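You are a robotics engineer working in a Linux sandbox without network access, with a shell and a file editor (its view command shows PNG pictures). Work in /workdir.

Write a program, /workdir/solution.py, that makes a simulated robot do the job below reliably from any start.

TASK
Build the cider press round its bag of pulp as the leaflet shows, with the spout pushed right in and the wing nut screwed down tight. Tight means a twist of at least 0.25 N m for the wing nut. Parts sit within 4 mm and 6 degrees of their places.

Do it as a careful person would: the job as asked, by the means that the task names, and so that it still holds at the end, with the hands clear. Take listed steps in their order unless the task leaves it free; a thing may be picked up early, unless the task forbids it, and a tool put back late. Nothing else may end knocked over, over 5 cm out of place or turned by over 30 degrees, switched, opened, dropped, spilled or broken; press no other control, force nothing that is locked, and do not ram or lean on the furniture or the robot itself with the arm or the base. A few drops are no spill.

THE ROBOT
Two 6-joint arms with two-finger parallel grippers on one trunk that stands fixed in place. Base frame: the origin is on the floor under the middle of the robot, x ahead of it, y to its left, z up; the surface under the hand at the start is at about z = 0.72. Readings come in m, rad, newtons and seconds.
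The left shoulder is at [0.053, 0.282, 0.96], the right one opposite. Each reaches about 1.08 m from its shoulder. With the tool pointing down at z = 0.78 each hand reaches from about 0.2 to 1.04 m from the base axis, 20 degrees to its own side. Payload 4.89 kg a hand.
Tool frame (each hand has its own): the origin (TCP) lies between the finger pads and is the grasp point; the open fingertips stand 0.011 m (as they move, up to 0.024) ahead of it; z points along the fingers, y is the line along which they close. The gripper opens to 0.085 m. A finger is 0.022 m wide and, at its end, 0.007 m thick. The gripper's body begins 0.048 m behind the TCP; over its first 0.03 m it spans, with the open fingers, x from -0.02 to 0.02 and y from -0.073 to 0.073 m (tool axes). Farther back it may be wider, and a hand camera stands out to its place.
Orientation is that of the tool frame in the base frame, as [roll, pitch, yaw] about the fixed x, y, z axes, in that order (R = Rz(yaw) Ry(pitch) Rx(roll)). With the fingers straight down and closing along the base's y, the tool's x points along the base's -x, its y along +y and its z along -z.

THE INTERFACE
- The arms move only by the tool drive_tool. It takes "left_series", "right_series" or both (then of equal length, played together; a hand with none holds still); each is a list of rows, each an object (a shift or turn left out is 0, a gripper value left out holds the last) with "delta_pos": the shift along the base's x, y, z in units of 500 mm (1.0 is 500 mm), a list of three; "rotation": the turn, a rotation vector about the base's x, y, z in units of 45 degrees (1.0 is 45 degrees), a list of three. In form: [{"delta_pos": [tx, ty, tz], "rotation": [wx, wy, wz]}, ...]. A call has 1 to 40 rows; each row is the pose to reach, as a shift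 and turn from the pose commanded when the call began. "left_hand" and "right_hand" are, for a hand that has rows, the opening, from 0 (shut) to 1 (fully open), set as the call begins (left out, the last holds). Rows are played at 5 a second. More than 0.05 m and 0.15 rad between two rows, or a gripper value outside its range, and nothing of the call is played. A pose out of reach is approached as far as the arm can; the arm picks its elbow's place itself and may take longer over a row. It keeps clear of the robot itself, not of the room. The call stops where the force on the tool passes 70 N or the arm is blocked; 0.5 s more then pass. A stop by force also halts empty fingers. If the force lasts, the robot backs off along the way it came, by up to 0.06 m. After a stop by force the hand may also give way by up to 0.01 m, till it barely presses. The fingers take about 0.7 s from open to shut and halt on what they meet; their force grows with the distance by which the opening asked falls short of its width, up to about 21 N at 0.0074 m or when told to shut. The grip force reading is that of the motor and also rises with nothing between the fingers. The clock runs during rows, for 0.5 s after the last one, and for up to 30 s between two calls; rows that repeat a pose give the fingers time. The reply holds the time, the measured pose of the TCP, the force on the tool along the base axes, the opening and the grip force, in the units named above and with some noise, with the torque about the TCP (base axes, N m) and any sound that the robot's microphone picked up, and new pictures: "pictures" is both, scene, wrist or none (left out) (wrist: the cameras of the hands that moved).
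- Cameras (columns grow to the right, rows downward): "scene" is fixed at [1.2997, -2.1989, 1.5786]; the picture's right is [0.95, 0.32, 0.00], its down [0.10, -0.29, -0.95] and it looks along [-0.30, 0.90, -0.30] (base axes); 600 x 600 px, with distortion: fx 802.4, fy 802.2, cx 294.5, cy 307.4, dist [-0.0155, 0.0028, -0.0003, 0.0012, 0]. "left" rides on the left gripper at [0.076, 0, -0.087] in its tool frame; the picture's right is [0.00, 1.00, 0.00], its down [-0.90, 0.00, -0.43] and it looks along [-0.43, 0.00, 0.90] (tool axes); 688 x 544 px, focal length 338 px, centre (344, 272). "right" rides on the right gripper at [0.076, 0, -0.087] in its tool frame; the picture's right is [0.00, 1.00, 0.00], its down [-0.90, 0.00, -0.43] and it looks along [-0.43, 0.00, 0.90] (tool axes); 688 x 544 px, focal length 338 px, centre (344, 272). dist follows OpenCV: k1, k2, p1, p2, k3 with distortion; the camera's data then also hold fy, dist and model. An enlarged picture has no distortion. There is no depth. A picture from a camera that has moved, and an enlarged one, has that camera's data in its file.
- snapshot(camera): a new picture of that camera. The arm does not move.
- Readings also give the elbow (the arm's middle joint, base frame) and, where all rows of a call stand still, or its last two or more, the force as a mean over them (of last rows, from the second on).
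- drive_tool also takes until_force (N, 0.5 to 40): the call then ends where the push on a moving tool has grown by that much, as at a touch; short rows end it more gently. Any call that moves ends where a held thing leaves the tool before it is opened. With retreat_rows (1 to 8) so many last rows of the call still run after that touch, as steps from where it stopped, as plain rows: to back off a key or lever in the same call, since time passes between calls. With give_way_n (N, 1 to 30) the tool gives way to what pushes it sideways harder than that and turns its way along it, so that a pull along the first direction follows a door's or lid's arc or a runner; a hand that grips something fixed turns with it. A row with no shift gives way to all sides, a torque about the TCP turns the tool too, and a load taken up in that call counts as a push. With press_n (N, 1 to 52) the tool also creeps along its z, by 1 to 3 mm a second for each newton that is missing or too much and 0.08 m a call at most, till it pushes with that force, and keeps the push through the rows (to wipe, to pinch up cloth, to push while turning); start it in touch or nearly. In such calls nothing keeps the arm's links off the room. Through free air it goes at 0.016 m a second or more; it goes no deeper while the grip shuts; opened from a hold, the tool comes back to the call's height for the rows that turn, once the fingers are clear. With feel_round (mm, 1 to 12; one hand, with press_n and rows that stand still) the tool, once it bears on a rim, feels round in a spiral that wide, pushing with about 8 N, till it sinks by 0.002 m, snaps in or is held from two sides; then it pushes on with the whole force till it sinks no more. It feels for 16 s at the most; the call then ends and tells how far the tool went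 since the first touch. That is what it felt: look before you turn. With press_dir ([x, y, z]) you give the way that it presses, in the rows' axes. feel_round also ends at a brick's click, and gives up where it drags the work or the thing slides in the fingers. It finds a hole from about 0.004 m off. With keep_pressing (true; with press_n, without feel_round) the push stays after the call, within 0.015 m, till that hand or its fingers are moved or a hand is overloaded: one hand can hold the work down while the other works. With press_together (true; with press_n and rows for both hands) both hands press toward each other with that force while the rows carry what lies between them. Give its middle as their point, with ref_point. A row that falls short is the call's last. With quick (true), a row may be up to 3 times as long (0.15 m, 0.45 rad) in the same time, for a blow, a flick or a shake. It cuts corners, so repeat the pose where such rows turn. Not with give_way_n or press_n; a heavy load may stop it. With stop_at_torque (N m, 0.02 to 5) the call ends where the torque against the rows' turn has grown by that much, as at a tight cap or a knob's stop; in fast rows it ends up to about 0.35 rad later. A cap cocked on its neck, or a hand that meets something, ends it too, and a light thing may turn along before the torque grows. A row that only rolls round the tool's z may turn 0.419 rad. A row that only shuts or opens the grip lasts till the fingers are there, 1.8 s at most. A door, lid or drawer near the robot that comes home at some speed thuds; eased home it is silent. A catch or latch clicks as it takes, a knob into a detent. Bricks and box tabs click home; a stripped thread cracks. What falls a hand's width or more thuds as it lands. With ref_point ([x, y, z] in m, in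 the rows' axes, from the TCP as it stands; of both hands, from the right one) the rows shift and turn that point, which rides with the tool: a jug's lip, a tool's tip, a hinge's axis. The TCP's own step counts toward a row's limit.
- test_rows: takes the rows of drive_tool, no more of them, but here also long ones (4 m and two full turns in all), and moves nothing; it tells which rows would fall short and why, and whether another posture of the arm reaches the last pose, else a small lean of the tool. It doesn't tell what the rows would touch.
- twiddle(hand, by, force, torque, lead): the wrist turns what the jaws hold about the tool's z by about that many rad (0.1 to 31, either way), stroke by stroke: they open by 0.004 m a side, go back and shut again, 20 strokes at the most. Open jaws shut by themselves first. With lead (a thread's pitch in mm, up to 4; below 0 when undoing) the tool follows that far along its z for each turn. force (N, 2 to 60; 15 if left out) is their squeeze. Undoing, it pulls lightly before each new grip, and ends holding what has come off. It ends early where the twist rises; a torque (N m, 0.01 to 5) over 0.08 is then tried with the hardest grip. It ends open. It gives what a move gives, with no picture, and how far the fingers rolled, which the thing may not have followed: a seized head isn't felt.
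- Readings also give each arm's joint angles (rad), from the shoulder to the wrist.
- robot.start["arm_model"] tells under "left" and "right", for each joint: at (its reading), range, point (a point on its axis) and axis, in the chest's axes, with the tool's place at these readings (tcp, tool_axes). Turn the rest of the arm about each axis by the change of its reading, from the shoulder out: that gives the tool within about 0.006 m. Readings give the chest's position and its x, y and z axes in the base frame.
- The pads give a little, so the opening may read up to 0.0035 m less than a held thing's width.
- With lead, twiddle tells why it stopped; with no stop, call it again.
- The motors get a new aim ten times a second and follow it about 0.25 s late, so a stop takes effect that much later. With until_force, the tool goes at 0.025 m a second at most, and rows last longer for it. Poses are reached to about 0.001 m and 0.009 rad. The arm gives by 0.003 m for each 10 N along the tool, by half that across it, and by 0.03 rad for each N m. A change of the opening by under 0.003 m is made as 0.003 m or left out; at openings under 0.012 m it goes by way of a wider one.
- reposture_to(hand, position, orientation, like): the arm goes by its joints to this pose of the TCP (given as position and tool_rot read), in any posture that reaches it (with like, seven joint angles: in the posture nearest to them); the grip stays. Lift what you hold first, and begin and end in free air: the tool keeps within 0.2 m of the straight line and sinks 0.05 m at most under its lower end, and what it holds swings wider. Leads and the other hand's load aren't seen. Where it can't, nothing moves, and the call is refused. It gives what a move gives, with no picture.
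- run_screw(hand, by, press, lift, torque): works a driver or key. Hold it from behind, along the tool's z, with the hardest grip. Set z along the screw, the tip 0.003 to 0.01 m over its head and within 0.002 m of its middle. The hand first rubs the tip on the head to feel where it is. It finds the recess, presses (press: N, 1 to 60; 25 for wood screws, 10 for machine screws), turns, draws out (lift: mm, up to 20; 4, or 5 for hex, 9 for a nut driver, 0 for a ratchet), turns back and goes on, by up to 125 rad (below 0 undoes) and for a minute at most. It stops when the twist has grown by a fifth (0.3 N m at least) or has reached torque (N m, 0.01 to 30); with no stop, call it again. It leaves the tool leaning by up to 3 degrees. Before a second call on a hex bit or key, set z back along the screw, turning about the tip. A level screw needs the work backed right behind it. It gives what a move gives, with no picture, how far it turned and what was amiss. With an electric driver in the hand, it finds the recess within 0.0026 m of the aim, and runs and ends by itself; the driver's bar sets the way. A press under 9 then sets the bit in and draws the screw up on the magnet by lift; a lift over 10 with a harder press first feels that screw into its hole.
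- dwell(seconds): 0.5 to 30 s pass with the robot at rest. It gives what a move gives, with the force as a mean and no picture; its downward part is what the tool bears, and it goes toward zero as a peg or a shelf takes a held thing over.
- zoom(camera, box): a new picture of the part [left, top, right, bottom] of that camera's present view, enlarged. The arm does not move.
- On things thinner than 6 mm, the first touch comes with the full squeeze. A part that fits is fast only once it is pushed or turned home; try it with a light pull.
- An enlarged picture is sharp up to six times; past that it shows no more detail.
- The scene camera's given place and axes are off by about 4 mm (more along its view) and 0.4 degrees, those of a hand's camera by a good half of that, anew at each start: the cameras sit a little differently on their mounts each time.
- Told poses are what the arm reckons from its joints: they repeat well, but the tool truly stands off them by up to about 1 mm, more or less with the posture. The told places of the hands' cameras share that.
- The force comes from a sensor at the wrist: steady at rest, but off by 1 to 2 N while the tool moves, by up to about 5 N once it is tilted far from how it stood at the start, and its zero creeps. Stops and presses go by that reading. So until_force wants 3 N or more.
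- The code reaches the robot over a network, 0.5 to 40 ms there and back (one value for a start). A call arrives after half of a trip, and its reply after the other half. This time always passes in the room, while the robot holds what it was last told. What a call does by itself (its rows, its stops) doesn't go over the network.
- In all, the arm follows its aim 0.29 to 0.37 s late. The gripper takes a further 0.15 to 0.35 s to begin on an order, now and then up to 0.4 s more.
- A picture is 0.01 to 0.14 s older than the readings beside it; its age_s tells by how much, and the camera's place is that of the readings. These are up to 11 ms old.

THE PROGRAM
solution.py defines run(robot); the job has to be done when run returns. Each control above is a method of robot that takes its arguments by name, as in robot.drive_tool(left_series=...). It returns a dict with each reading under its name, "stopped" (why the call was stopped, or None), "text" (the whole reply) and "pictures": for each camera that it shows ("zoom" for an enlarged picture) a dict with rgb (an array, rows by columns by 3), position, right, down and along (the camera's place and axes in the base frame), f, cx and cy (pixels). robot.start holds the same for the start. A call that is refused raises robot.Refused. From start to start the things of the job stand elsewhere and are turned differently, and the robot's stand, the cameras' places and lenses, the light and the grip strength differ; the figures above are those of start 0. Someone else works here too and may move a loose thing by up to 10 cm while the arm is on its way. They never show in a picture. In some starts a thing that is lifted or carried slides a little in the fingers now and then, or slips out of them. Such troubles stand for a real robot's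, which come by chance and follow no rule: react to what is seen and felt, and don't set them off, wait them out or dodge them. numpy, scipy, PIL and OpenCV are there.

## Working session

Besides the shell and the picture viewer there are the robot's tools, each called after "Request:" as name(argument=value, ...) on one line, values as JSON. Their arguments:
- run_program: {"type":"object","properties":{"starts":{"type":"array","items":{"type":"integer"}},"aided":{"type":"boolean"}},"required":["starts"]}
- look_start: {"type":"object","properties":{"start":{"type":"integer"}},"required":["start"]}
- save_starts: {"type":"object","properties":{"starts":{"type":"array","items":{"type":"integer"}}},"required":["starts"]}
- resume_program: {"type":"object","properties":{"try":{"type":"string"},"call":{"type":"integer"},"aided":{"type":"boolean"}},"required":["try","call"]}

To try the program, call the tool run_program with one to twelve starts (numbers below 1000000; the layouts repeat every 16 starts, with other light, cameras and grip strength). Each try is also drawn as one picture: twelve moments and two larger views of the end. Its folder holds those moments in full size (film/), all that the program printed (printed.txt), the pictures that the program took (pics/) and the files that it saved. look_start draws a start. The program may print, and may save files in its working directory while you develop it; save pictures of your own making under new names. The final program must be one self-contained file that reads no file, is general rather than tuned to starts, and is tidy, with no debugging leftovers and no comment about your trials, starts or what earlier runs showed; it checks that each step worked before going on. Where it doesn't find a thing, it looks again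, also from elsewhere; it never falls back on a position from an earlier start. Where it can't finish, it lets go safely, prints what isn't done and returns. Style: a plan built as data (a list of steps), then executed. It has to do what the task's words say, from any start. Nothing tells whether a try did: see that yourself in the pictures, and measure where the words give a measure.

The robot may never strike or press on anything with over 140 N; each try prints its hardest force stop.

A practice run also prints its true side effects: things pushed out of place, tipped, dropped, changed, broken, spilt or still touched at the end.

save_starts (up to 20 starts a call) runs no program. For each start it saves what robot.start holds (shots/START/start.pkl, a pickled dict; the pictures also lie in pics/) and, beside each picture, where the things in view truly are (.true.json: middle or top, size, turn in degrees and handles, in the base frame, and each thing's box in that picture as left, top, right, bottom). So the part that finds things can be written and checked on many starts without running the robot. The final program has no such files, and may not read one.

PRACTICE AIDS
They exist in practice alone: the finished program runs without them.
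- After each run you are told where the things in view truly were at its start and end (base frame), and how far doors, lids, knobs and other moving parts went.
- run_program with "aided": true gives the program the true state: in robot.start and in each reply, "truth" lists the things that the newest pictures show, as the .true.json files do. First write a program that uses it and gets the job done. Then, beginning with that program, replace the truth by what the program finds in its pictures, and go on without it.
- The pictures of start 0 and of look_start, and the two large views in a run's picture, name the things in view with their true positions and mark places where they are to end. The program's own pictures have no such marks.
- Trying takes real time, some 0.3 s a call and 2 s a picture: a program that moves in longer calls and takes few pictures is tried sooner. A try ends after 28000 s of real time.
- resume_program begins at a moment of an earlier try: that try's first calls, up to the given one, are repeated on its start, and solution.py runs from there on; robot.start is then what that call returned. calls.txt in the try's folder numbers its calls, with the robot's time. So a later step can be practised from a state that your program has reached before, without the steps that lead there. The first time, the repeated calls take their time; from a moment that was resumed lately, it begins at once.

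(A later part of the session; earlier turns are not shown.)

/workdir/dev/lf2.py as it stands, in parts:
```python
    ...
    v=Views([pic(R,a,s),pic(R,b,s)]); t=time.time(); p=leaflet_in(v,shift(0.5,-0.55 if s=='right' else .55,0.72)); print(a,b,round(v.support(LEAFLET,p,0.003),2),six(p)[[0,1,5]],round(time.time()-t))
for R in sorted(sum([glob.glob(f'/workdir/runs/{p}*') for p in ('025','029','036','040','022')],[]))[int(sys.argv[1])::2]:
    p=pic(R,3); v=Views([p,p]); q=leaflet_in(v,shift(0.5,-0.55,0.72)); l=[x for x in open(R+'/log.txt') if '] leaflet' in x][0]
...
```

Request:
run_program(starts=[96,97,98])

```text
start 96: the program ran to its end; ended at 1192 s after 541 calls; force stops 0; side effects: none; picture: runs/044_start96/film.png
truly, at the start (base frame, m): press pan middle [0.488, -0.076, 0.84], turned 95.0 degrees; oak stave middle [0.517, -0.447, 0.79], turned 174.0 degrees; oak stave middle [0.523, -0.39, 0.79], turned 174.0 degrees; oak stave middle [0.53, -0.332, 0.79], turned 174.0 degrees; oak stave middle [0.536, -0.274, 0.79], turned 174.0 degrees; oak stave middle [0.464, -0.412, 0.79], turned 174.0 degrees; oak stave middle [0.471, -0.355, 0.79], turned 174.0 degrees; oak stave middle [0.477, -0.297, 0.79], turned 174.0 degrees; oak stave middle [0.523, 0.11, 0.79], turned -177.0 degrees; oak stave middle [0.52, 0.167, 0.79], turned -177.0 degrees; oak stave middle [0.517, 0.225, 0.79], turned -177.0 degrees; oak stave middle [0.514, 0.283, 0.79], turned -177.0 degrees; oak stave middle [0.466, 0.136, 0.79], turned -177.0 degrees; oak stave middle [0.463, 0.193, 0.79], turned -177.0 degrees; oak stave middle [0.46, 0.251, 0.79], turned -177.0 degrees; basket hoop middle [0.699, -0.425, 0.741], turned -52.0 degrees
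truly, at the end (base frame, m): press pan middle [0.482, -0.077, 0.84], turned 94.0 degrees; oak stave middle [0.415, -0.129, 0.834], turned -137.0 degrees; oak stave middle [0.442, -0.148, 0.834], turned 69.0 degrees; oak stave middle [0.476, -0.152, 0.834], turned -86.0 degrees; oak stave middle [0.507, -0.143, 0.834], turned 120.0 degrees; oak stave middle [0.541, -0.055, 0.834], turned 17.0 degrees; oak stave middle [0.532, -0.12, 0.834], turned -34.0 degrees; oak stave middle [0.544, -0.089, 0.834], turned -8.0 degrees; oak stave middle [0.464, -0.003, 0.834], turned 94.0 degrees; oak stave middle [0.432, -0.013, 0.834], turned -60.0 degrees; oak stave middle [0.407, -0.035, 0.834], turned -34.0 degrees; oak stave middle [0.497, -0.008, 0.834], turned 69.0 degrees; oak stave middle [0.395, -0.067, 0.834], turned -8.0 degrees; oak stave middle [0.398, -0.1, 0.834], turned 17.0 degrees; oak stave middle [0.525, -0.027, 0.834], turned 43.0 degrees; basket hoop middle [0.469, -0.077, 0.903], turned -85.0 degrees
The press is built, and its wing nut is tight.

start 97: the program ran to its end; ended at 1111 s after 519 calls; force stops 0; side effects: none; picture: runs/044_start97/film.png
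truly, at the start (base frame, m): press pan middle [0.577, -0.145, 0.84], turned 76.0 degrees; oak stave middle [0.494, -0.527, 0.79], turned 163.0 degrees; oak stave middle [0.511, -0.472, 0.79], turned 163.0 degrees; oak stave middle [0.527, -0.416, 0.79], turned 163.0 degrees; oak stave middle [0.544, -0.361, 0.79], turned 163.0 degrees; oak stave middle [0.449, -0.484, 0.79], turned 163.0 degrees; oak stave middle [0.465, -0.428, 0.79], turned 163.0 degrees; oak stave middle [0.482, -0.372, 0.79], turned 163.0 degrees; oak stave middle [0.57, 0.107, 0.79], turned -152.0 degrees; oak stave middle [0.543, 0.158, 0.79], turned -152.0 degrees; oak stave middle [0.515, 0.209, 0.79], turned -152.0 degrees; oak stave middle [0.488, 0.261, 0.79], turned -152.0 degrees; oak stave middle [0.507, 0.106, 0.79], turned -152.0 degrees; oak stave middle [0.48, 0.158, 0.79], turned -152.0 degrees; oak stave middle [0.452, 0.209, 0.79], turned -152.0 degrees; basket hoop middle [0.687, -0.582, 0.741], turned 9.0 degrees
truly, at the end (base frame, m): press pan middle [0.572, -0.144, 0.84], turned 75.0 degrees; oak stave middle [0.491, -0.171, 0.834], turned -156.0 degrees; oak stave middle [0.511, -0.198, 0.834], turned -130.0 degrees; oak stave middle [0.578, -0.068, 0.834], turned 75.0 degrees; oak stave middle [0.541, -0.213, 0.834], turned 75.0 degrees; oak stave middle [0.573, -0.214, 0.834], turned 101.0 degrees; oak stave middle [0.604, -0.2, 0.834], turned 127.0 degrees; oak stave middle [0.626, -0.175, 0.834], turned 152.0 degrees; oak stave middle [0.608, -0.084, 0.834], turned -130.0 degrees; oak stave middle [0.515, -0.08, 0.834], turned 126.0 degrees; oak stave middle [0.493, -0.105, 0.834], turned 152.0 degrees; oak stave middle [0.546, -0.066, 0.834], turned -79.0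 degrees; oak stave middle [0.628, -0.11, 0.834], turned 24.0 degrees; oak stave middle [0.634, -0.142, 0.834], turned -2.0 degrees; oak stave middle [0.484, -0.137, 0.834], turned 178.0 degrees; basket hoop middle [0.558, -0.139, 0.903], turned -104.0 degrees
The press is built, and its wing nut is tight.

start 98: the program ran to its end; ended at 1188 s after 539 calls; force stops 0; side effects: none; picture: runs/044_start98/film.png
truly, at the start (base frame, m): press pan middle [0.442, -0.096, 0.84], turned -4.0 degrees; oak stave middle [0.609, -0.521, 0.79], turned -179.0 degrees; oak stave middle [0.608, -0.463, 0.79], turned -179.0 degrees; oak stave middle [0.607, -0.405, 0.79], turned -179.0 degrees; oak stave middle [0.606, -0.347, 0.79], turned -179.0 degrees; oak stave middle [0.553, -0.494, 0.79], turned -179.0 degrees; oak stave middle [0.552, -0.436, 0.79], turned -179.0 degrees; oak stave middle [0.55, -0.378, 0.79], turned -179.0 degrees; oak stave middle [0.579, 0.111, 0.79], turned 179.0 degrees; oak stave middle [0.581, 0.169, 0.79], turned 179.0 degrees; oak stave middle [0.582, 0.227, 0.79], turned 179.0 degrees; oak stave middle [0.583, 0.285, 0.79], turned 179.0 degrees; oak stave middle [0.524, 0.141, 0.79], turned 179.0 degrees; oak stave middle [0.525, 0.199, 0.79], turned 179.0 degrees; oak stave middle [0.527, 0.257, 0.79], turned 179.0 degrees; basket hoop middle [0.764, -0.374, 0.741], turned 22.0 degrees
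truly, at the end (base frame, m): press pan middle [0.45, -0.094, 0.84], turned 1.0 degrees; oak stave middle [0.518, -0.112, 0.834], turned 156.0 degrees; oak stave middle [0.498, -0.139, 0.834], turned 130.0 degrees; oak stave middle [0.525, -0.08, 0.834], turned -179.0 degrees; oak stave middle [0.517, -0.048, 0.834], turned 27.0 degrees; oak stave middle [0.468, -0.154, 0.834], turned 104.0 degrees; oak stave middle [0.405, -0.141, 0.834], turned -127.0 degrees; oak stave middle [0.435, -0.155, 0.834], turned 78.0 degrees; oak stave middle [0.465, -0.008, 0.834], turned 78.0 degrees; oak stave middle [0.432, -0.008, 0.834], turned 104.0 degrees; oak stave middle [0.402, -0.024, 0.834], turned 130.0 degrees; oak stave middle [0.382, -0.05, 0.834], turned 156.0 degrees; oak stave middle [0.375, -0.083, 0.834], turned -179.0 degrees; oak stave middle [0.496, -0.022, 0.834], turned 53.0 degrees; oak stave middle [0.383, -0.116, 0.834], turned 27.0 degrees; basket hoop middle [0.45, -0.081, 0.903], turned -178.0 degrees
The press is built, and its wing nut is tight.
```

```bash
cd /workdir && python -c "
import cv2; print(cv2.imread('runs/043_start108/film/11_1114s.png').shape)" && cat > dev/ends.py <<'E'
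import sys,glob,cv2,numpy as np
ims=[]
for R in [r for p in sys.argv[1:] for r in sorted(glob.glob(f'/workdir/runs/{p}*'))]:
    F=cv2.imread(sorted(glob.glob(R+'/film/*.png'))[-1]); h,w=F.shape[:2]
    a=cv2.resize(F[h//4:3*h//4,w//4:3*w//4],(340,340),interpolation=cv2.INTER_CUBIC)
    b=cv2.resize(cv2.imread(sorted(glob.glob(R+'/pics/*zoom.png'))[-1]),(260,206)); b=np.vstack([b,np.zeros((134,260,3),np.uint8)])
    cv2.putText(b,R.split('/')[-1],(4,260),0,.7,(0,255,255),2)
    ims.append(np.hstack([a,b]))
while len(ims)%2: ims.append(ims[0]*0)
cv2.imwrite('/workdir/pics/ends.png',np.vstack([np.hstack(ims[i:i+2]) for i in range(0,len(ims),2)]))
E
python dev/ends.py 043 044
```

```text
(400, 640, 3)
```

View /workdir/pics/ends.png

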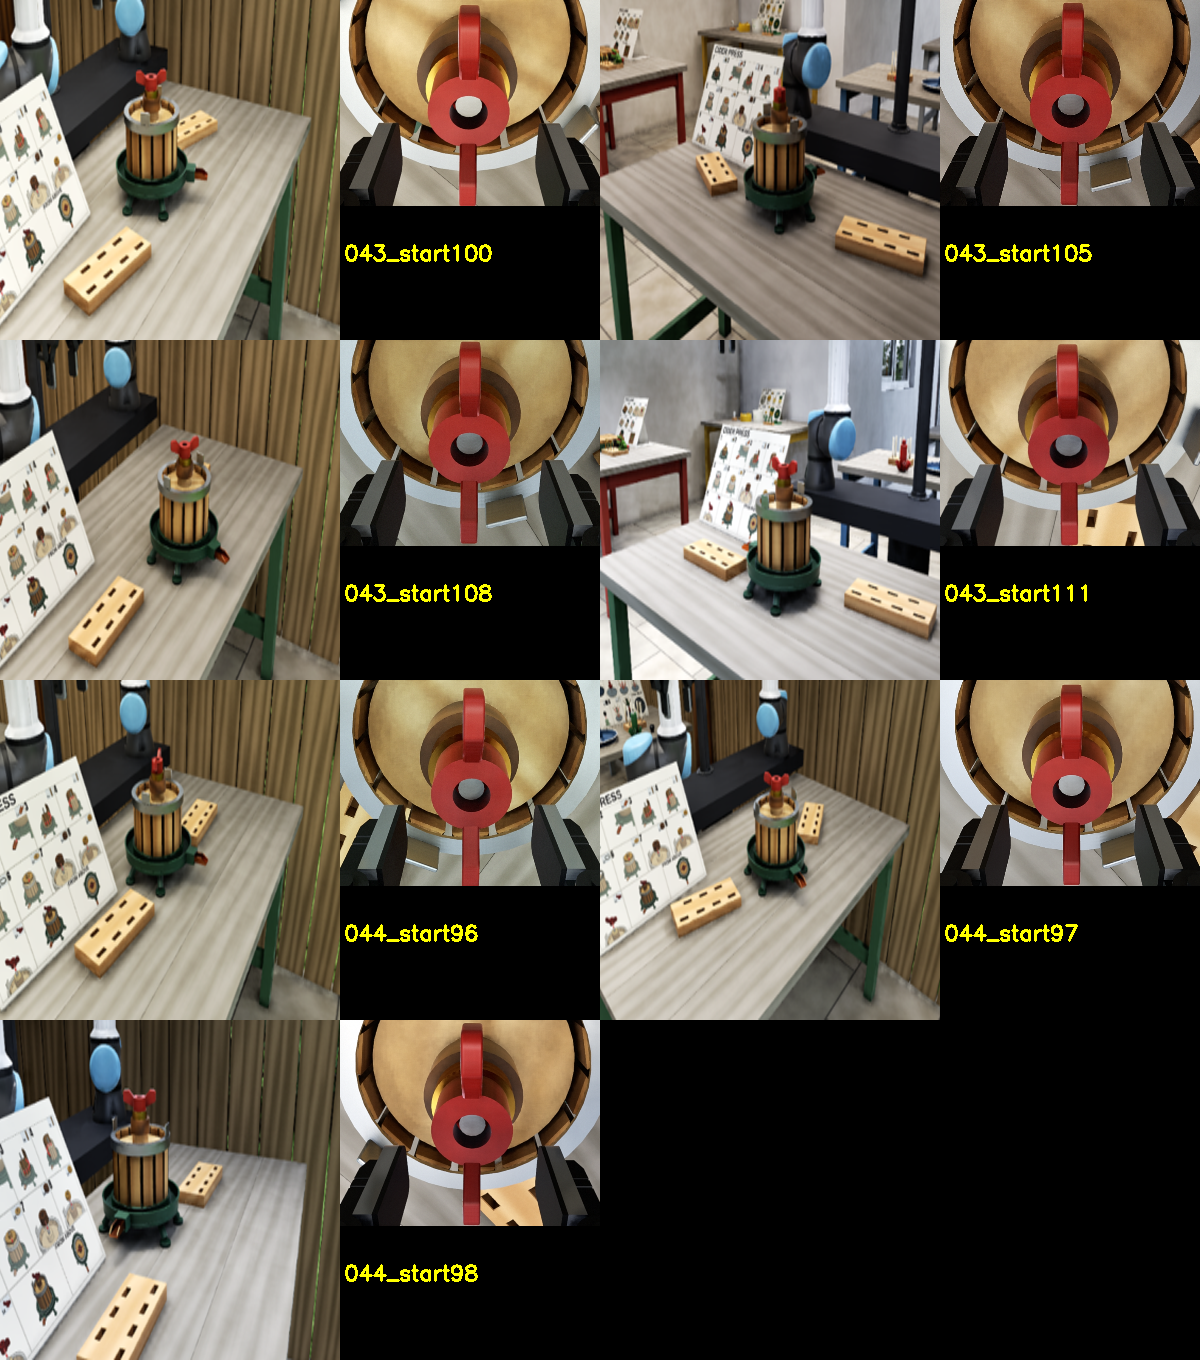

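Request:
run_program(starts=[99,106,107])

```text
start 99: the program ran to its end; ended at 1101 s after 517 calls; force stops 0; side effects: none; picture: runs/045_start99/film.png
truly, at the start (base frame, m): press pan middle [0.526, -0.144, 0.84], turned -89.0 degrees; oak stave middle [0.506, -0.504, 0.79], turned 166.0 degrees; oak stave middle [0.52, -0.448, 0.79], turned 166.0 degrees; oak stave middle [0.534, -0.392, 0.79], turned 166.0 degrees; oak stave middle [0.548, -0.336, 0.79], turned 166.0 degrees; oak stave middle [0.459, -0.463, 0.79], turned 166.0 degrees; oak stave middle [0.473, -0.407, 0.79], turned 166.0 degrees; oak stave middle [0.487, -0.35, 0.79], turned 166.0 degrees; oak stave middle [0.454, 0.092, 0.79], turned 154.0 degrees; oak stave middle [0.479, 0.144, 0.79], turned 154.0 degrees; oak stave middle [0.504, 0.196, 0.79], turned 154.0 degrees; oak stave middle [0.529, 0.249, 0.79], turned 154.0 degrees; oak stave middle [0.416, 0.142, 0.79], turned 154.0 degrees; oak stave middle [0.441, 0.194, 0.79], turned 154.0 degrees; oak stave middle [0.466, 0.247, 0.79], turned 154.0 degrees; basket hoop middle [0.705, -0.544, 0.741], turned 17.0 degrees
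truly, at the end (base frame, m): press pan middle [0.53, -0.144, 0.84], turned -89.0 degrees; oak stave middle [0.469, -0.163, 0.834], turned 14.0 degrees; oak stave middle [0.485, -0.192, 0.834], turned -140.0 degrees; oak stave middle [0.511, -0.212, 0.834], turned 65.0 degrees; oak stave middle [0.544, -0.219, 0.834], turned 91.0 degrees; oak stave middle [0.576, -0.211, 0.834], turned 117.0 degrees; oak stave middle [0.602, -0.19, 0.834], turned 143.0 degrees; oak stave middle [0.616, -0.159, 0.834], turned -12.0 degrees; oak stave middle [0.573, -0.076, 0.834], turned -115.0 degrees; oak stave middle [0.615, -0.125, 0.834], turned 14.0 degrees; oak stave middle [0.541, -0.069, 0.834], turned -89.0 degrees; oak stave middle [0.508, -0.078, 0.834], turned -63.0 degrees; oak stave middle [0.6, -0.096, 0.834], turned -140.0 degrees; oak stave middle [0.483, -0.098, 0.834], turned 142.0 degrees; oak stave middle [0.469, -0.129, 0.834], turned -12.0 degrees; basket hoop middle [0.542, -0.144, 0.903], turned -89.0 degrees
The press is built, and its wing nut is tight.

start 106: the program ran to its end; ended at 1164 s after 542 calls; force stops 0; side effects: none; picture: runs/045_start106/film.png
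truly, at the start (base frame, m): press pan middle [0.423, -0.08, 0.84], turned 92.0 degrees; oak stave middle [0.58, -0.422, 0.79], turned 179.0 degrees; oak stave middle [0.58, -0.364, 0.79], turned 179.0 degrees; oak stave middle [0.581, -0.306, 0.79], turned 179.0 degrees; oak stave middle [0.581, -0.248, 0.79], turned 179.0 degrees; oak stave middle [0.524, -0.392, 0.79], turned 179.0 degrees; oak stave middle [0.524, -0.334, 0.79], turned 179.0 degrees; oak stave middle [0.525, -0.276, 0.79], turned 179.0 degrees; oak stave middle [0.439, 0.176, 0.79], turned 148.0 degrees; oak stave middle [0.469, 0.225, 0.79], turned 148.0 degrees; oak stave middle [0.499, 0.275, 0.79], turned 148.0 degrees; oak stave middle [0.53, 0.324, 0.79], turned 148.0 degrees; oak stave middle [0.406, 0.23, 0.79], turned 148.0 degrees; oak stave middle [0.437, 0.279, 0.79], turned 148.0 degrees; oak stave middle [0.467, 0.329, 0.79], turned 148.0 degrees; basket hoop middle [0.756, -0.434, 0.741], turned -117.0 degrees
truly, at the end (base frame, m): press pan middle [0.417, -0.08, 0.84], turned 92.0 degrees; oak stave middle [0.438, -0.147, 0.834], turned -63.0 degrees; oak stave middle [0.463, -0.126, 0.834], turned -37.0 degrees; oak stave middle [0.477, -0.061, 0.834], turned -166.0 degrees; oak stave middle [0.478, -0.095, 0.834], turned -11.0 degrees; oak stave middle [0.347, -0.128, 0.834], turned 40.0 degrees; oak stave middle [0.406, -0.155, 0.834], turned -88.0 degrees; oak stave middle [0.373, -0.148, 0.834], turned 66.0 degrees; oak stave middle [0.402, -0.005, 0.834], turned -89.0 degrees; oak stave middle [0.37, -0.013, 0.834], turned 117.0 degrees; oak stave middle [0.345, -0.035, 0.834], turned 143.0 degrees; oak stave middle [0.435, -0.012, 0.834], turned -114.0 degrees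; oak stave middle [0.331, -0.066, 0.834], turned 168.0 degrees; oak stave middle [0.332, -0.099, 0.834], turned -166.0 degrees; oak stave middle [0.461, -0.032, 0.834], turned -140.0 degrees; basket hoop middle [0.404, -0.08, 0.903], turned -88.0 degrees
The press is built, and its wing nut is tight.

start 107: the program ran to its end; ended at 1173 s after 533 calls; force stops 0; side effects: none; picture: runs/045_start107/film.png
truly, at the start (base frame, m): press pan middle [0.422, -0.004, 0.84], turned -18.0 degrees; oak stave middle [0.628, -0.408, 0.79], turned -156.0 degrees; oak stave middle [0.604, -0.355, 0.79], turned -156.0 degrees; oak stave middle [0.581, -0.302, 0.79], turned -156.0 degrees; oak stave middle [0.558, -0.249, 0.79], turned -156.0 degrees; oak stave middle [0.565, -0.404, 0.79], turned -156.0 degrees; oak stave middle [0.542, -0.351, 0.79], turned -156.0 degrees; oak stave middle [0.518, -0.298, 0.79], turned -156.0 degrees; oak stave middle [0.554, 0.214, 0.79], turned -166.0 degrees; oak stave middle [0.54, 0.271, 0.79], turned -166.0 degrees; oak stave middle [0.526, 0.327, 0.79], turned -166.0 degrees; oak stave middle [0.512, 0.383, 0.79], turned -166.0 degrees; oak stave middle [0.493, 0.229, 0.79], turned -166.0 degrees; oak stave middle [0.479, 0.285, 0.79], turned -166.0 degrees; oak stave middle [0.465, 0.341, 0.79], turned -166.0 degrees; basket hoop middle [0.789, -0.331, 0.741], turned 84.0 degrees
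truly, at the end (base frame, m): press pan middle [0.422, -0.002, 0.84], turned -18.0 degrees; oak stave middle [0.48, -0.042, 0.834], turned 136.0 degrees; oak stave middle [0.452, -0.061, 0.834], turned 110.0 degrees; oak stave middle [0.419, -0.064, 0.834], turned 85.0 degrees; oak stave middle [0.497, -0.013, 0.834], turned 162.0 degrees; oak stave middle [0.352, 0.001, 0.834], turned -173.0 degrees; oak stave middle [0.363, -0.031, 0.834], turned -146.0 degrees; oak stave middle [0.388, -0.054, 0.834], turned -121.0 degrees; oak stave middle [0.5, 0.02, 0.834], turned -172.0 degrees; oak stave middle [0.488, 0.051, 0.834], turned -147.0 degrees; oak stave middle [0.465, 0.074, 0.834], turned -121.0 degrees; oak stave middle [0.433, 0.085, 0.834], turned -95.0 degrees; oak stave middle [0.4, 0.08, 0.834], turned 110.0 degrees; oak stave middle [0.372, 0.062, 0.834], turned -44.0 degrees; oak stave middle [0.355, 0.033, 0.834], turned 162.0 degrees; basket hoop middle [0.426, 0.01, 0.903], turned 162.0 degrees
The press is built, and its wing nut is tight.
```

```bash
cd /workdir && cp solution.py dev/bak/solution_final_045.py && python dev/ends.py 045
```

```text
(no output)
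```

View /workdir/pics/ends.png

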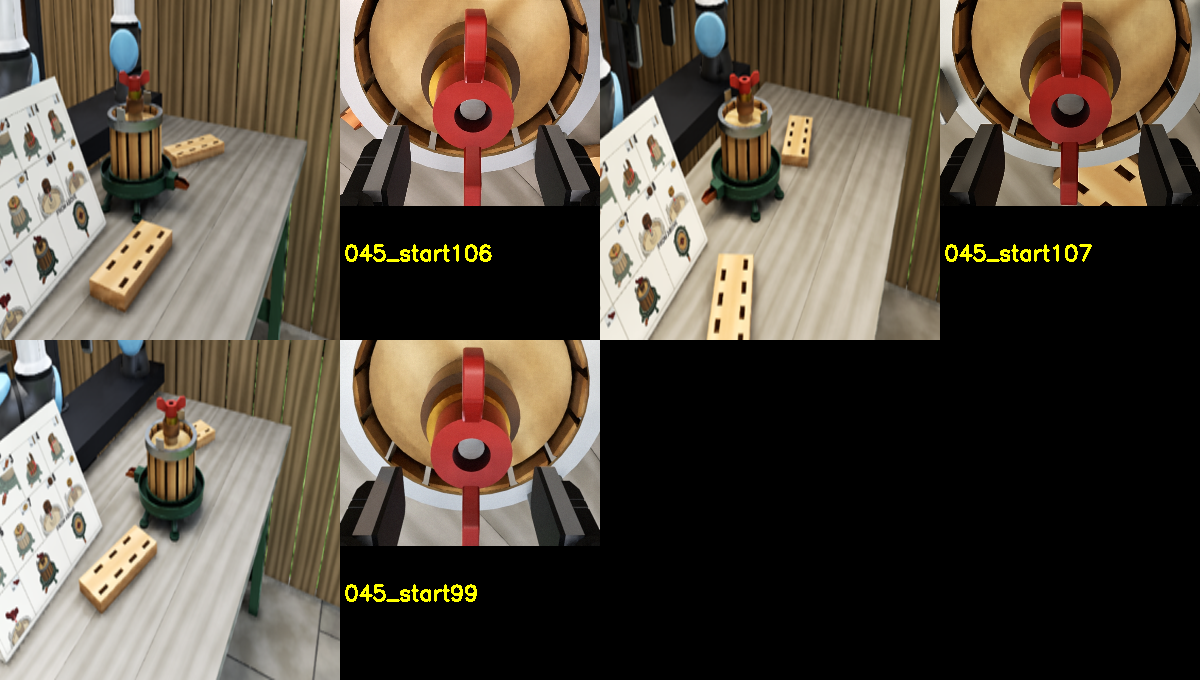

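Request:
run_program(starts=[101,102,103])

```text
start 101: the program ran to its end; ended at 1168 s after 529 calls; force stops 0; side effects: none; picture: runs/046_start101/film.png
truly, at the start (base frame, m): press pan middle [0.496, -0.193, 0.84], turned -87.0 degrees; oak stave middle [0.548, -0.58, 0.79], turned 176.0 degrees; oak stave middle [0.552, -0.523, 0.79], turned 176.0 degrees; oak stave middle [0.557, -0.465, 0.79], turned 176.0 degrees; oak stave middle [0.561, -0.407, 0.79], turned 176.0 degrees; oak stave middle [0.494, -0.547, 0.79], turned 176.0 degrees; oak stave middle [0.498, -0.489, 0.79], turned 176.0 degrees; oak stave middle [0.503, -0.431, 0.79], turned 176.0 degrees; oak stave middle [0.531, 0.075, 0.79], turned -174.0 degrees; oak stave middle [0.525, 0.133, 0.79], turned -174.0 degrees; oak stave middle [0.519, 0.19, 0.79], turned -174.0 degrees; oak stave middle [0.514, 0.248, 0.79], turned -174.0 degrees; oak stave middle [0.472, 0.098, 0.79], turned -174.0 degrees; oak stave middle [0.467, 0.156, 0.79], turned -174.0 degrees; oak stave middle [0.461, 0.214, 0.79], turned -174.0 degrees; basket hoop middle [0.723, -0.549, 0.741], turned -134.0 degrees
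truly, at the end (base frame, m): press pan middle [0.498, -0.192, 0.84], turned -87.0 degrees; oak stave middle [0.546, -0.257, 0.834], turned -62.0 degrees; oak stave middle [0.514, -0.266, 0.834], turned -88.0 degrees; oak stave middle [0.481, -0.261, 0.834], turned -113.0 degrees; oak stave middle [0.571, -0.235, 0.834], turned -36.0 degrees; oak stave middle [0.438, -0.212, 0.834], turned 15.0 degrees; oak stave middle [0.454, -0.241, 0.834], turned -139.0 degrees; oak stave middle [0.437, -0.178, 0.834], turned -10.0 degrees; oak stave middle [0.585, -0.205, 0.834], turned -10.0 degrees; oak stave middle [0.583, -0.171, 0.834], turned -165.0 degrees; oak stave middle [0.475, -0.125, 0.834], turned -62.0 degrees; oak stave middle [0.449, -0.147, 0.834], turned -36.0 degrees; oak stave middle [0.567, -0.142, 0.834], turned 41.0 degrees; oak stave middle [0.54, -0.122, 0.834], turned 67.0 degrees; oak stave middle [0.507, -0.116, 0.834], turned 93.0 degrees; basket hoop middle [0.512, -0.192, 0.903], turned -88.0 degrees
The press is built, and its wing nut is tight.

start 102: the program ran to its end; ended at 1099 s after 530 calls; force stops 0; side effects: none; picture: runs/046_start102/film.png
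truly, at the start (base frame, m): press pan middle [0.565, -0.146, 0.84], turned 90.0 degrees; oak stave middle [0.557, -0.486, 0.79], turned -177.0 degrees; oak stave middle [0.553, -0.428, 0.79], turned -177.0 degrees; oak stave middle [0.55, -0.37, 0.79], turned -177.0 degrees; oak stave middle [0.547, -0.312, 0.79], turned -177.0 degrees; oak stave middle [0.499, -0.46, 0.79], turned -177.0 degrees; oak stave middle [0.496, -0.402, 0.79], turned -177.0 degrees; oak stave middle [0.493, -0.344, 0.79], turned -177.0 degrees; oak stave middle [0.526, 0.052, 0.79], turned -159.0 degrees; oak stave middle [0.505, 0.106, 0.79], turned -159.0 degrees; oak stave middle [0.484, 0.16, 0.79], turned -159.0 degrees; oak stave middle [0.463, 0.214, 0.79], turned -159.0 degrees; oak stave middle [0.464, 0.058, 0.79], turned -159.0 degrees; oak stave middle [0.443, 0.112, 0.79], turned -159.0 degrees; oak stave middle [0.422, 0.167, 0.79], turned -159.0 degrees; basket hoop middle [0.714, -0.527, 0.741], turned 23.0 degrees
truly, at the end (base frame, m): press pan middle [0.557, -0.146, 0.84], turned 90.0 degrees; oak stave middle [0.471, -0.129, 0.834], turned 167.0 degrees; oak stave middle [0.471, -0.162, 0.834], turned 13.0 degrees; oak stave middle [0.486, -0.193, 0.834], turned -142.0 degrees; oak stave middle [0.512, -0.214, 0.834], turned 64.0 degrees; oak stave middle [0.544, -0.221, 0.834], turned 90.0 degrees; oak stave middle [0.577, -0.214, 0.834], turned 115.0 degrees; oak stave middle [0.603, -0.194, 0.834], turned 141.0 degrees; oak stave middle [0.603, -0.099, 0.834], turned -142.0 degrees; oak stave middle [0.617, -0.13, 0.834], turned 13.0 degrees; oak stave middle [0.512, -0.079, 0.834], turned 115.0 degrees; oak stave middle [0.486, -0.099, 0.834], turned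 -39.0 degrees; oak stave middle [0.545, -0.071, 0.834], turned -90.0 degrees; oak stave middle [0.617, -0.164, 0.834], turned -13.0 degrees; oak stave middle [0.577, -0.079, 0.834], turned -116.0 degrees; basket hoop middle [0.544, -0.145, 0.903], turned 90.0 degrees
The press is built, and its wing nut is tight.

start 103: the program ran to its end; ended at 1163 s after 542 calls; force stops 0; side effects: none; picture: runs/046_start103/film.png
truly, at the start (base frame, m): press pan middle [0.568, -0.161, 0.84], turned -74.0 degrees; oak stave middle [0.539, -0.526, 0.79], turned -163.0 degrees; oak stave middle [0.522, -0.47, 0.79], turned -163.0 degrees; oak stave middle [0.505, -0.415, 0.79], turned -163.0 degrees; oak stave middle [0.488, -0.36, 0.79], turned -163.0 degrees; oak stave middle [0.477, -0.515, 0.79], turned -163.0 degrees; oak stave middle [0.46, -0.459, 0.79], turned -163.0 degrees; oak stave middle [0.443, -0.404, 0.79], turned -163.0 degrees; oak stave middle [0.451, 0.056, 0.79], turned 178.0 degrees; oak stave middle [0.453, 0.114, 0.79], turned 178.0 degrees; oak stave middle [0.454, 0.172, 0.79], turned 178.0 degrees; oak stave middle [0.456, 0.23, 0.79], turned 178.0 degrees; oak stave middle [0.396, 0.087, 0.79], turned 178.0 degrees; oak stave middle [0.398, 0.145, 0.79], turned 178.0 degrees; oak stave middle [0.399, 0.203, 0.79], turned 178.0 degrees; basket hoop middle [0.705, -0.628, 0.741], turned -24.0 degrees
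truly, at the end (base frame, m): press pan middle [0.57, -0.16, 0.84], turned -74.0 degrees; oak stave middle [0.516, -0.193, 0.834], turned -152.0 degrees; oak stave middle [0.568, -0.231, 0.834], turned -100.0 degrees; oak stave middle [0.631, -0.214, 0.834], turned -49.0 degrees; oak stave middle [0.602, -0.229, 0.834], turned -74.0 degrees; oak stave middle [0.538, -0.218, 0.834], turned -126.0 degrees; oak stave middle [0.513, -0.128, 0.834], turned -23.0 degrees; oak stave middle [0.507, -0.161, 0.834], turned 3.0 degrees; oak stave middle [0.651, -0.186, 0.834], turned -23.0 degrees; oak stave middle [0.626, -0.096, 0.834], turned 54.0 degrees; oak stave middle [0.647, -0.121, 0.834], turned -151.0 degrees; oak stave middle [0.532, -0.101, 0.834], turned 131.0 degrees; oak stave middle [0.562, -0.085, 0.834], turned 106.0 degrees; oak stave middle [0.595, -0.083, 0.834], turned 80.0 degrees; oak stave middle [0.656, -0.154, 0.834], turned 3.0 degrees; basket hoop middle [0.581, -0.157, 0.903], turned 106.0 degrees
Setback while trying to find the leaflet: the leaflet could not be found.
The press is built, and its wing nut is tight.
```

```bash
cd /workdir && grep -n -A32 'def leaflet_in' solution.py && grep -n -B1 -A22 '^def leaflet_shape\|^LEAFLET ' solution.py | head -70; cat dev/lf2.py; ls runs/046_start103/pics | grep png | head -14 | tr '\n' ' '; cat runs/046_start103/pics/004_right.json | head -c 600
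```

```text
873:def leaflet_in(views, region):
874-    """The likeliest pose of the leaflet round that pose; its long edges show best, so its ends are sought last."""
875-    def likeliest(poses):
876-        return max(poses, key=lambda pose: views.support(LEAFLET, pose, 0.003))
877-
878-    poses = nearby(region, 0.28, 0.008, 0.2, 0.04)
879-    pose = likeliest(views.fit(LEAFLET, guess, reaches=(0.008, 0.004, 0.002))
880-                     for guess in poses[np.argsort(-views.scores(LEAFLET, poses, 0.005))[:60:4]])
881-    return views.fit(LEAFLET, likeliest(pose @ shift(y=along) for along in span(0.12, 0.003)), reaches=(0.004, 0.002))
882-
883-
884-def slid_stave(picture, pads, pose):
885-    """The pose of a held stave, from the edges that cross a line along its middle in the picture."""
886-    eye = (inv(pads) @ picture.camera)[:3, 3] * (1, 0, 1)
887-    rays = np.arange(0.0, 1.0, 0.002)
888-    middle = eye + 0.2 * np.c_[-np.sin(rays), 0 * rays, np.cos(rays)]
889-    pixels = picture.project(apply(pads, middle[:, None] + grid([0], span(0.003, 0.0005), [0])))
890-    profile = np.sqrt(picture.sampled(pixels).mean(1))
891-    change = np.roll(profile, -2, 0) - np.roll(profile, 2, 0)
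892-    edge = norm(change - median_filter(change, (15, 1)), axis=1) * picture.shows(pixels[:, 0], 10)
893-    slides = grid(span(0.008, 0.0004), [0], span(0.012, 0.0008), [0], span(0.3, 0.005), [0])
894-    corners = apply(twist(slides), apply(inv(pads) @ pose, STAVE_CORNERS)) - eye
895-    angles = np.arctan2(-corners[..., 0], corners[..., 2])
896-    # The narrow side, between the first two corners, has no edge across it.
897-    crossed = np.interp(angles[:, :2] + (0.01, -0.01), rays, np.cumsum(np.maximum(edge - 1, 0)))
898-    merit = (np.interp(angles, rays, edge / (edge + 1)) @ (1.5, 1, 1, 1) - np.minimum(np.diff(crossed)[:, 0], 1)
899-             - 0.12 * np.log1p(norm(slides / (0.001, 1, 0.001, 1, 0.008, 1), axis=1) ** 2))
900-    return pads @ twist(slides[merit.argmax()]) @ inv(pads) @ pose
901-
902-
903-def in_fingers(picture, kind, tool, gripped):
904-    """The pose of a held thing, which may have slid or tipped since it was gripped."""
905-    shape, pads = kind.held or kind.shape, tool @ shift(z=fingertip(kind.width) - PAD)
283-LEAFLET_PAGE = turn(y=1.02) @ shift(-0.151)
284:LEAFLET = Shape(placed(LEAFLET_PAGE, rectangle(0.3, 0.431, 0.0, (30, 40), bright=1)),
285-                apply(LEAFLET_PAGE, grid([-0.145, 0.145], span(0.2, 0.05), [0.0])), GREY)
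286-
287-
288-# ---------------------------------------------------------------------------------------------
289-# Pictures
290-# ---------------------------------------------------------------------------------------------
291-
292-DIRECTIONS = 12
293-ON_TABLE = np.array([0.01, 0.01, 1e-5, 1e-5, 1e-5, 0.3])
294-
295-
296-def table_tint(rgb):
297-    """The colour cast of a camera, from a picture that is mostly table."""
298-    pixels = rgb[:300:4, ::4].reshape(-1, 3).astype(float)
299-    pixels = pixels[(pixels.min(1) > 50) & (pixels.max(1) < 245)]
300-    tints = pixels / pixels.mean(1, keepdims=True)
301-    tint = np.median(tints[np.ptp(tints, axis=1) < 0.35], axis=0)
302-    for _ in range(5):
303-        offsets = norm(tints - tint, axis=1)
304-        tint = np.median(tints[offsets <= np.quantile(offsets, 0.4)], axis=0)
305-    return tint
306-
import re
exec(open('/workdir/dev/off.py').read())
def pic(R,n,side='right'):
    return load(picfile(os.path.basename(R),n),tint=table_tint(cv2.imread(f'{R}/pics/000_{side}.png')[:,:,::-1]))
R='/workdir/runs/040_start67'
if sys.argv[1]=='0':
  for a,b,s in ((3,5,'right'),(15,17,'right'),(8,10,'left')):
    v=Views([pic(R,a,s),pic(R,b,s)]); t=time.time(); p=leaflet_in(v,shift(0.5,-0.55 if s=='right' else .55,0.72)); print(a,b,round(v.support(LEAFLET,p,0.003),2),six(p)[[0,1,5]],round(time.time()-t))
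for R in sorted(sum([glob.glob(f'/workdir/runs/{p}*') for p in ('025','029','036','040','022')],[]))[int(sys.argv[1])::2]:
    p=pic(R,3); v=Views([p,p]); q=leaflet_in(v,shift(0.5,-0.55,0.72)); l=[x for x in open(R+'/log.txt') if '] leaflet' in x][0]
    old=[float(x) for x in re.findall(r'-?[\d.]+',l)]
    print(R[-11:],round(v.support(LEAFLET,q,0.003),2),old[1],np.round(six(q)[[0,1,5]]-np.array(old)[[2,3,7]]))
000_left.png 000_right.png 000_scene.png 004_right.png 006_right.png 010_left.png 013_left.png 019_right.png 022_right.png 025_right.png 026_zoom.png 028_zoom.png 031_zoom.png 033_zoom.png {"position": [0.4496, -0.2246, 1.3562], "right": [1.0, -0.001, -0.0004], "down": [-0.0007, -0.8996, 0.4368], "along": [-0.0008, -0.4368, -0.8996], "f": 337.9, "cx": 344.0, "cy": 272.0, "age_s": 0.045}
```

```bash
cd /workdir && cat src/30_vision.py | grep -v '#DEV$'
```

```text
# ---------------------------------------------------------------------------------------------
# Pictures
# ---------------------------------------------------------------------------------------------

DIRECTIONS = 12
ON_TABLE = np.array([0.01, 0.01, 1e-5, 1e-5, 1e-5, 0.3])


def table_tint(rgb):
    """The colour cast of a camera, from a picture that is mostly table."""
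    pixels = rgb[:300:4, ::4].reshape(-1, 3).astype(float)
    pixels = pixels[(pixels.min(1) > 50) & (pixels.max(1) < 245)]
    tints = pixels / pixels.mean(1, keepdims=True)
    tint = np.median(tints[np.ptp(tints, axis=1) < 0.35], axis=0)
    for _ in range(5):
        offsets = norm(tints - tint, axis=1)
        tint = np.median(tints[offsets <= np.quantile(offsets, 0.4)], axis=0)
    return tint


class Sight:
    """Finds the poses of shapes, given ways to score them and to measure their misfit."""

    def best(self, shape, poses, slack):
        return poses[self.scores(shape, poses, slack).argmax()]

    def fit(self, shape, guess, freedom=ON_TABLE, reaches=(0.003, 0.0015, 0.0008), frame=None, noise=0.0):
        """The pose that lays the outline on the edges; freedom is its likely error along frame's axes."""
        frame = guess if frame is None else frame
        local, step = inv(frame) @ guess, np.zeros(6)
        weight = max(1.0, noise * self.scale(guess))
        for reach in reaches:
            edges = self.edges(shape, frame @ twist(step * freedom) @ local, reach)
            softness = max(0.5, reach * self.scale(guess) / 4)

            def errors(trial):
                misfit = self.misfit(edges, frame @ twist(trial * freedom) @ local)
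                return np.concatenate([softened(misfit, softness) / weight, softened(trial, 2)])

            step = least_squares(errors, step, max_nfev=15).x
        return frame @ twist(step * freedom) @ local


class Picture(Sight):
    """A picture with its camera, in which outlines can be scored and fitted."""

    def __init__(self, data, tint, correction=np.eye(4)):
        axes = Rotation.from_matrix(np.array([data['right'], data['down'], data['along']]).T)
        self.told = pose_of(axes.as_matrix(), data['position'])
        self.camera = self.told @ correction
        self.focal, self.centre = data['f'], np.array([data['cx'], data['cy']]) - 0.5
        self.image = cv2.GaussianBlur((data['rgb'] / tint).astype(np.float32), (0, 0), 0.8)
        self.size = np.array(self.image.shape[1::-1])
        burnt = data['rgb'] > 247
        self.hsv = cv2.cvtColor(np.where(burnt, self.image.max(2, keepdims=True), self.image), cv2.COLOR_RGB2HSV)
        self.glare = burnt.any(2)
        self.masks, self.edge_maps = {}, {}

    def project(self, points, camera=None):
        camera = self.camera if camera is None else camera
        local = np.tensordot(camera[:3, :3].T, np.moveaxis(points - camera[:3, 3], -1, 0), 1)
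        return self.centre + np.moveaxis(local[:2] * (self.focal / np.maximum(local[2], 1e-3)), 0, -1)

    def shows(self, pixels, border=2):
        (columns, rows), (right, bottom) = np.moveaxis(pixels, -1, 0), self.size - 1 - border
        return (columns > border) & (columns < right) & (rows > border) & (rows < bottom)

    def scale(self, pose):
        """Pixels to a metre at the place of that pose."""
        return self.focal / max((pose[:3, 3] - self.camera[:3, 3]) @ self.camera[:3, 2], 0.05)

    def lookup(self, layers, pixels, *layer):
        shown = self.shows(pixels)
        columns, rows = (np.moveaxis(pixels, -1, 0) + 0.5).astype(int) * shown
        return layers[(*layer, rows, columns)] * shown

    def sampled(self, pixels):
        return cv2.remap(self.image, np.ascontiguousarray(pixels, np.float32), None, cv2.INTER_LINEAR)

    def has_colour(self, colour, points):
        if colour not in self.masks:
            hue, saturation, value = cv2.split(self.hsv)
            hue = (hue + 60) % 360 - 60
            self.masks[colour] = ((hue >= colour[0]) & (hue <= colour[1]) & (saturation >= colour[2])
                                  & (saturation <= colour[3]) & (value > (60 if colour == GREY else 15)))
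        return self.lookup(self.masks[colour], self.project(points))

    def may_have_colour(self, colour, points):
        """Whether the points have that colour, or are so bright that their colour is lost."""
        return self.has_colour(colour, points) | self.lookup(self.glare, self.project(points))

    def edge_map(self, slack):
        """For each direction, how clearly an edge runs that way within slack pixels of each pixel."""
        if slack not in self.edge_maps:
            soft = cv2.GaussianBlur(np.sqrt(self.image) * 20, (0, 0), max(0.5, min(slack / 3, 1.5)))
            gx, gy = (cv2.Sobel(soft, cv2.CV_32F, *order, scale=1 / 8) for order in ((1, 0), (0, 1)))
            xx, yy, xy = (gx * gx).mean(2), (gy * gy).mean(2), (gx * gy).mean(2)
            kernel = cv2.getStructuringElement(cv2.MORPH_ELLIPSE, (2 * slack + 1, 2 * slack + 1))
            layers = []
            for angle in np.arange(DIRECTIONS) * 2 * np.pi / DIRECTIONS:
                across = ((yy - xx) * np.cos(angle) - 2 * xy * np.sin(angle)) / (xx + yy + 9)
                layer = np.maximum(across, 0).astype(np.float32) ** 2
                layers.append(0.5 * cv2.dilate(layer, kernel) + 0.5 * np.sqrt(abs(cv2.blur(layer, kernel.shape))))
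            self.edge_maps[slack] = np.array(layers)
        return self.edge_maps[slack]

    def facing(self, shape, poses):
        """Which points of the outline bound a face that is turned to the camera, at each pose."""
        eyes = (inv(poses) @ self.camera[:, 3])[..., :3]
        normals = np.cross(shape.outline[:, 6:9], shape.outline[:, 3:6])
        heights = eyes @ normals.T - (normals * shape.outline[:, :3]).sum(1)
        return (heights > 0.12 * norm(eyes, axis=-1, keepdims=True)) | (not shape.solid)

    def colour_match(self, shape, poses, loose):
        faces = apply(poses, shape.faces)
        match = np.minimum(self.may_have_colour(shape.colour, faces).mean(-1),
                           2 * self.has_colour(shape.colour, faces).mean(-1) + 0.65)
        if loose and shape.around is not None:
            vivid = (*shape.colour[:2], min(1.8 * shape.colour[2], 0.3), shape.colour[3])
            match *= 1 - self.has_colour(vivid, apply(poses, shape.around)).mean(-1)
        return match

    def scores(self, shape, poses, slack, loose=False):
        """How well the shape's colour and edges match at each pose, give or take slack metres."""
        colour = self.colour_match(shape, poses, loose)
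        scores = np.zeros(len(poses))
        likely = np.flatnonzero(colour >= max(0.25, 0.6 * colour.max()))
        if len(likely):
            edges = self.edge_map(int(np.clip(slack * self.scale(poses[likely[len(likely) // 2]]), 1, 8)))
            points, ahead = shape.outline[:, :3], shape.outline[:, :3] + 1e-3 * shape.outline[:, 6:9]
            for part in np.array_split(likely, 1 + len(likely) * len(points) // 400000):
                pixels = self.project(apply(poses[part], points))
                along = self.project(apply(poses[part], ahead)) - pixels
                layer = np.round(np.arctan2(along[..., 1], along[..., 0]) * DIRECTIONS / np.pi).astype(int)
                seen = self.facing(shape, poses[part]) + 1e-6
                clarity = np.average(self.lookup(edges, pixels, layer % DIRECTIONS), axis=1, weights=seen)
                scores[part] = clarity * (0.5 + 0.5 * colour[part])
        return scores

    def edges(self, shape, pose, reach):
        """The outline's points that have an edge within reach metres, with its pixels and normals."""
        outline = placed(pose, shape.outline)
        points, inward = outline[:, :3], outline[:, 3:6]
        pixels = self.project(points)
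        along = self.project(points + 1e-4 * outline[:, 6:9]) - pixels
        along /= norm(along, axis=1, keepdims=True) + 1e-12
        normals = along[:, ::-1] * (1, -1)
        normals *= np.sign(((self.project(points + 1e-4 * inward) - pixels) * normals).sum(1))[:, None]
        scale = self.scale(shift(*points.mean(0)))
        half = max(1.5, reach * scale)
        steps = span(half + 1, 0.5)
        samples = (pixels[:, None, None] + steps[:, None, None] * normals[:, None, None]
                   + span(2, 1.0)[:, None] * along[:, None, None]).reshape(len(points), -1, 2)
        profile = self.sampled(samples).reshape(len(points), len(steps), -1, 3).mean(2)
        change = profile[:, 2:] - profile[:, :-2]
        strength = np.where(outline[:, 9:] > 0, change.sum(2) / np.sqrt(3), norm(change, axis=2))
        before, here, after = strength[:, :-2], strength[:, 1:-1], strength[:, 2:]
        merit = np.sqrt(np.maximum(here, 0)) * (1 - 0.5 * (steps[2:-2] / half) ** 2)
        merit *= (here >= before) & (here > after) & (here > 4)
        pick = np.arange(len(points)), merit.argmax(1)
        bend = np.minimum(before[pick] - 2 * here[pick] + after[pick], -1e-6)
        offsets = steps[2:-2][pick[1]] + 0.5 * np.clip(0.5 * (before[pick] - after[pick]) / bend, -1, 1)
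        on_face = points + inward * (offsets / scale + max(0.001, 2 / scale))[:, None]
        good = (merit[pick] > 0) & self.shows(pixels, half + 2) & self.may_have_colour(shape.colour, on_face)
        good &= self.facing(shape, pose)
        return shape.outline[good, :3], (pixels + offsets[:, None] * normals)[good], normals[good]

    def misfit(self, edges, pose, camera=None):
        points, pixels, normals = edges
        return ((self.project(apply(pose, points), camera) - pixels) * normals).sum(1)

    def support(self, shape, pose, tolerance=0.0004):
        """The share of the outline that lies on edges of the picture."""
        errors = self.misfit(self.edges(shape, pose, 2 * tolerance), pose)
        return (abs(errors) < max(0.7, tolerance * self.scale(pose))).sum() / max(1, self.facing(shape, pose).sum())


class Views(Sight):
    """Pictures of one place from several sides; a thing may be hidden in some of them."""

    def __init__(self, pictures):
        self.pictures = pictures

    def scale(self, pose):
        return np.mean([picture.scale(pose) for picture in self.pictures])

    def votes(self, colour, points):
        """In how many of the pictures each point has that colour."""
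        return sum(picture.has_colour(colour, points).astype(int) for picture in self.pictures)

    def scores(self, shape, poses, slack):
        scores = np.sort([picture.scores(shape, poses, slack) for picture in self.pictures], axis=0)
        return (scores[-2] + scores.mean(0)) / 2

    def edges(self, shape, pose, reach):
        return [picture.edges(shape, pose, reach) for picture in self.pictures]

    def misfit(self, edges, pose):
        return np.concatenate([picture.misfit(found, pose) for picture, found in zip(self.pictures, edges)])

    def support(self, shape, pose, tolerance):
        shares = np.sort([picture.support(shape, pose, tolerance) for picture in self.pictures])
        return (shares[-2] + shares.mean()) / 2


def softened(errors, softness):
    """Errors whose squares grow only slowly past softness, so that stray edges count little."""
    return np.sign(errors) * softness * np.sqrt(np.log1p((errors / softness) ** 2))


def turned_copies(pose, step, half=np.pi):
    return pose @ twist(grid([0], [0], [0], [0], [0], span(half, step)))


def nearby(pose, half, step, half_turn=0.0, turn_step=1.0):
    return pose @ twist(grid(span(half, step), span(half, step), [0], [0], [0], span(half_turn, turn_step)))


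def search(picture, shape, places, turn_step=None, count=3):
    """The best few poses of a shape that stands upright at any of the places, each with its merit."""
    if turn_step:
        places = places[picture.may_have_colour(shape.colour, places + (0, 0, shape.faces[:, 2].mean()))]
    if not len(places):
        return []
    poses, turns = twist(np.c_[places, np.zeros_like(places)]), turned_copies(np.eye(4), turn_step or 7.0)
    scores, found = np.array([picture.scores(shape, poses @ turned, 0.003, loose=True) for turned in turns]), []
    while len(found) < count and scores.max() > 0.2:
        turned, place = np.unravel_index(scores.argmax(), scores.shape)
        scores[:, norm(places - places[place], axis=1) < 0.04] = 0
        near = nearby(poses[place] @ turns[turned], 0.004, 0.001, turn_step or 0.0, (turn_step or 4.0) / 4)
        best = picture.fit(shape, picture.best(shape, near, 0.001), reaches=(0.002, 0.001))
        found.append((picture.scores(shape, best[None], 0.001, loose=True)[0], best))
    return found
```

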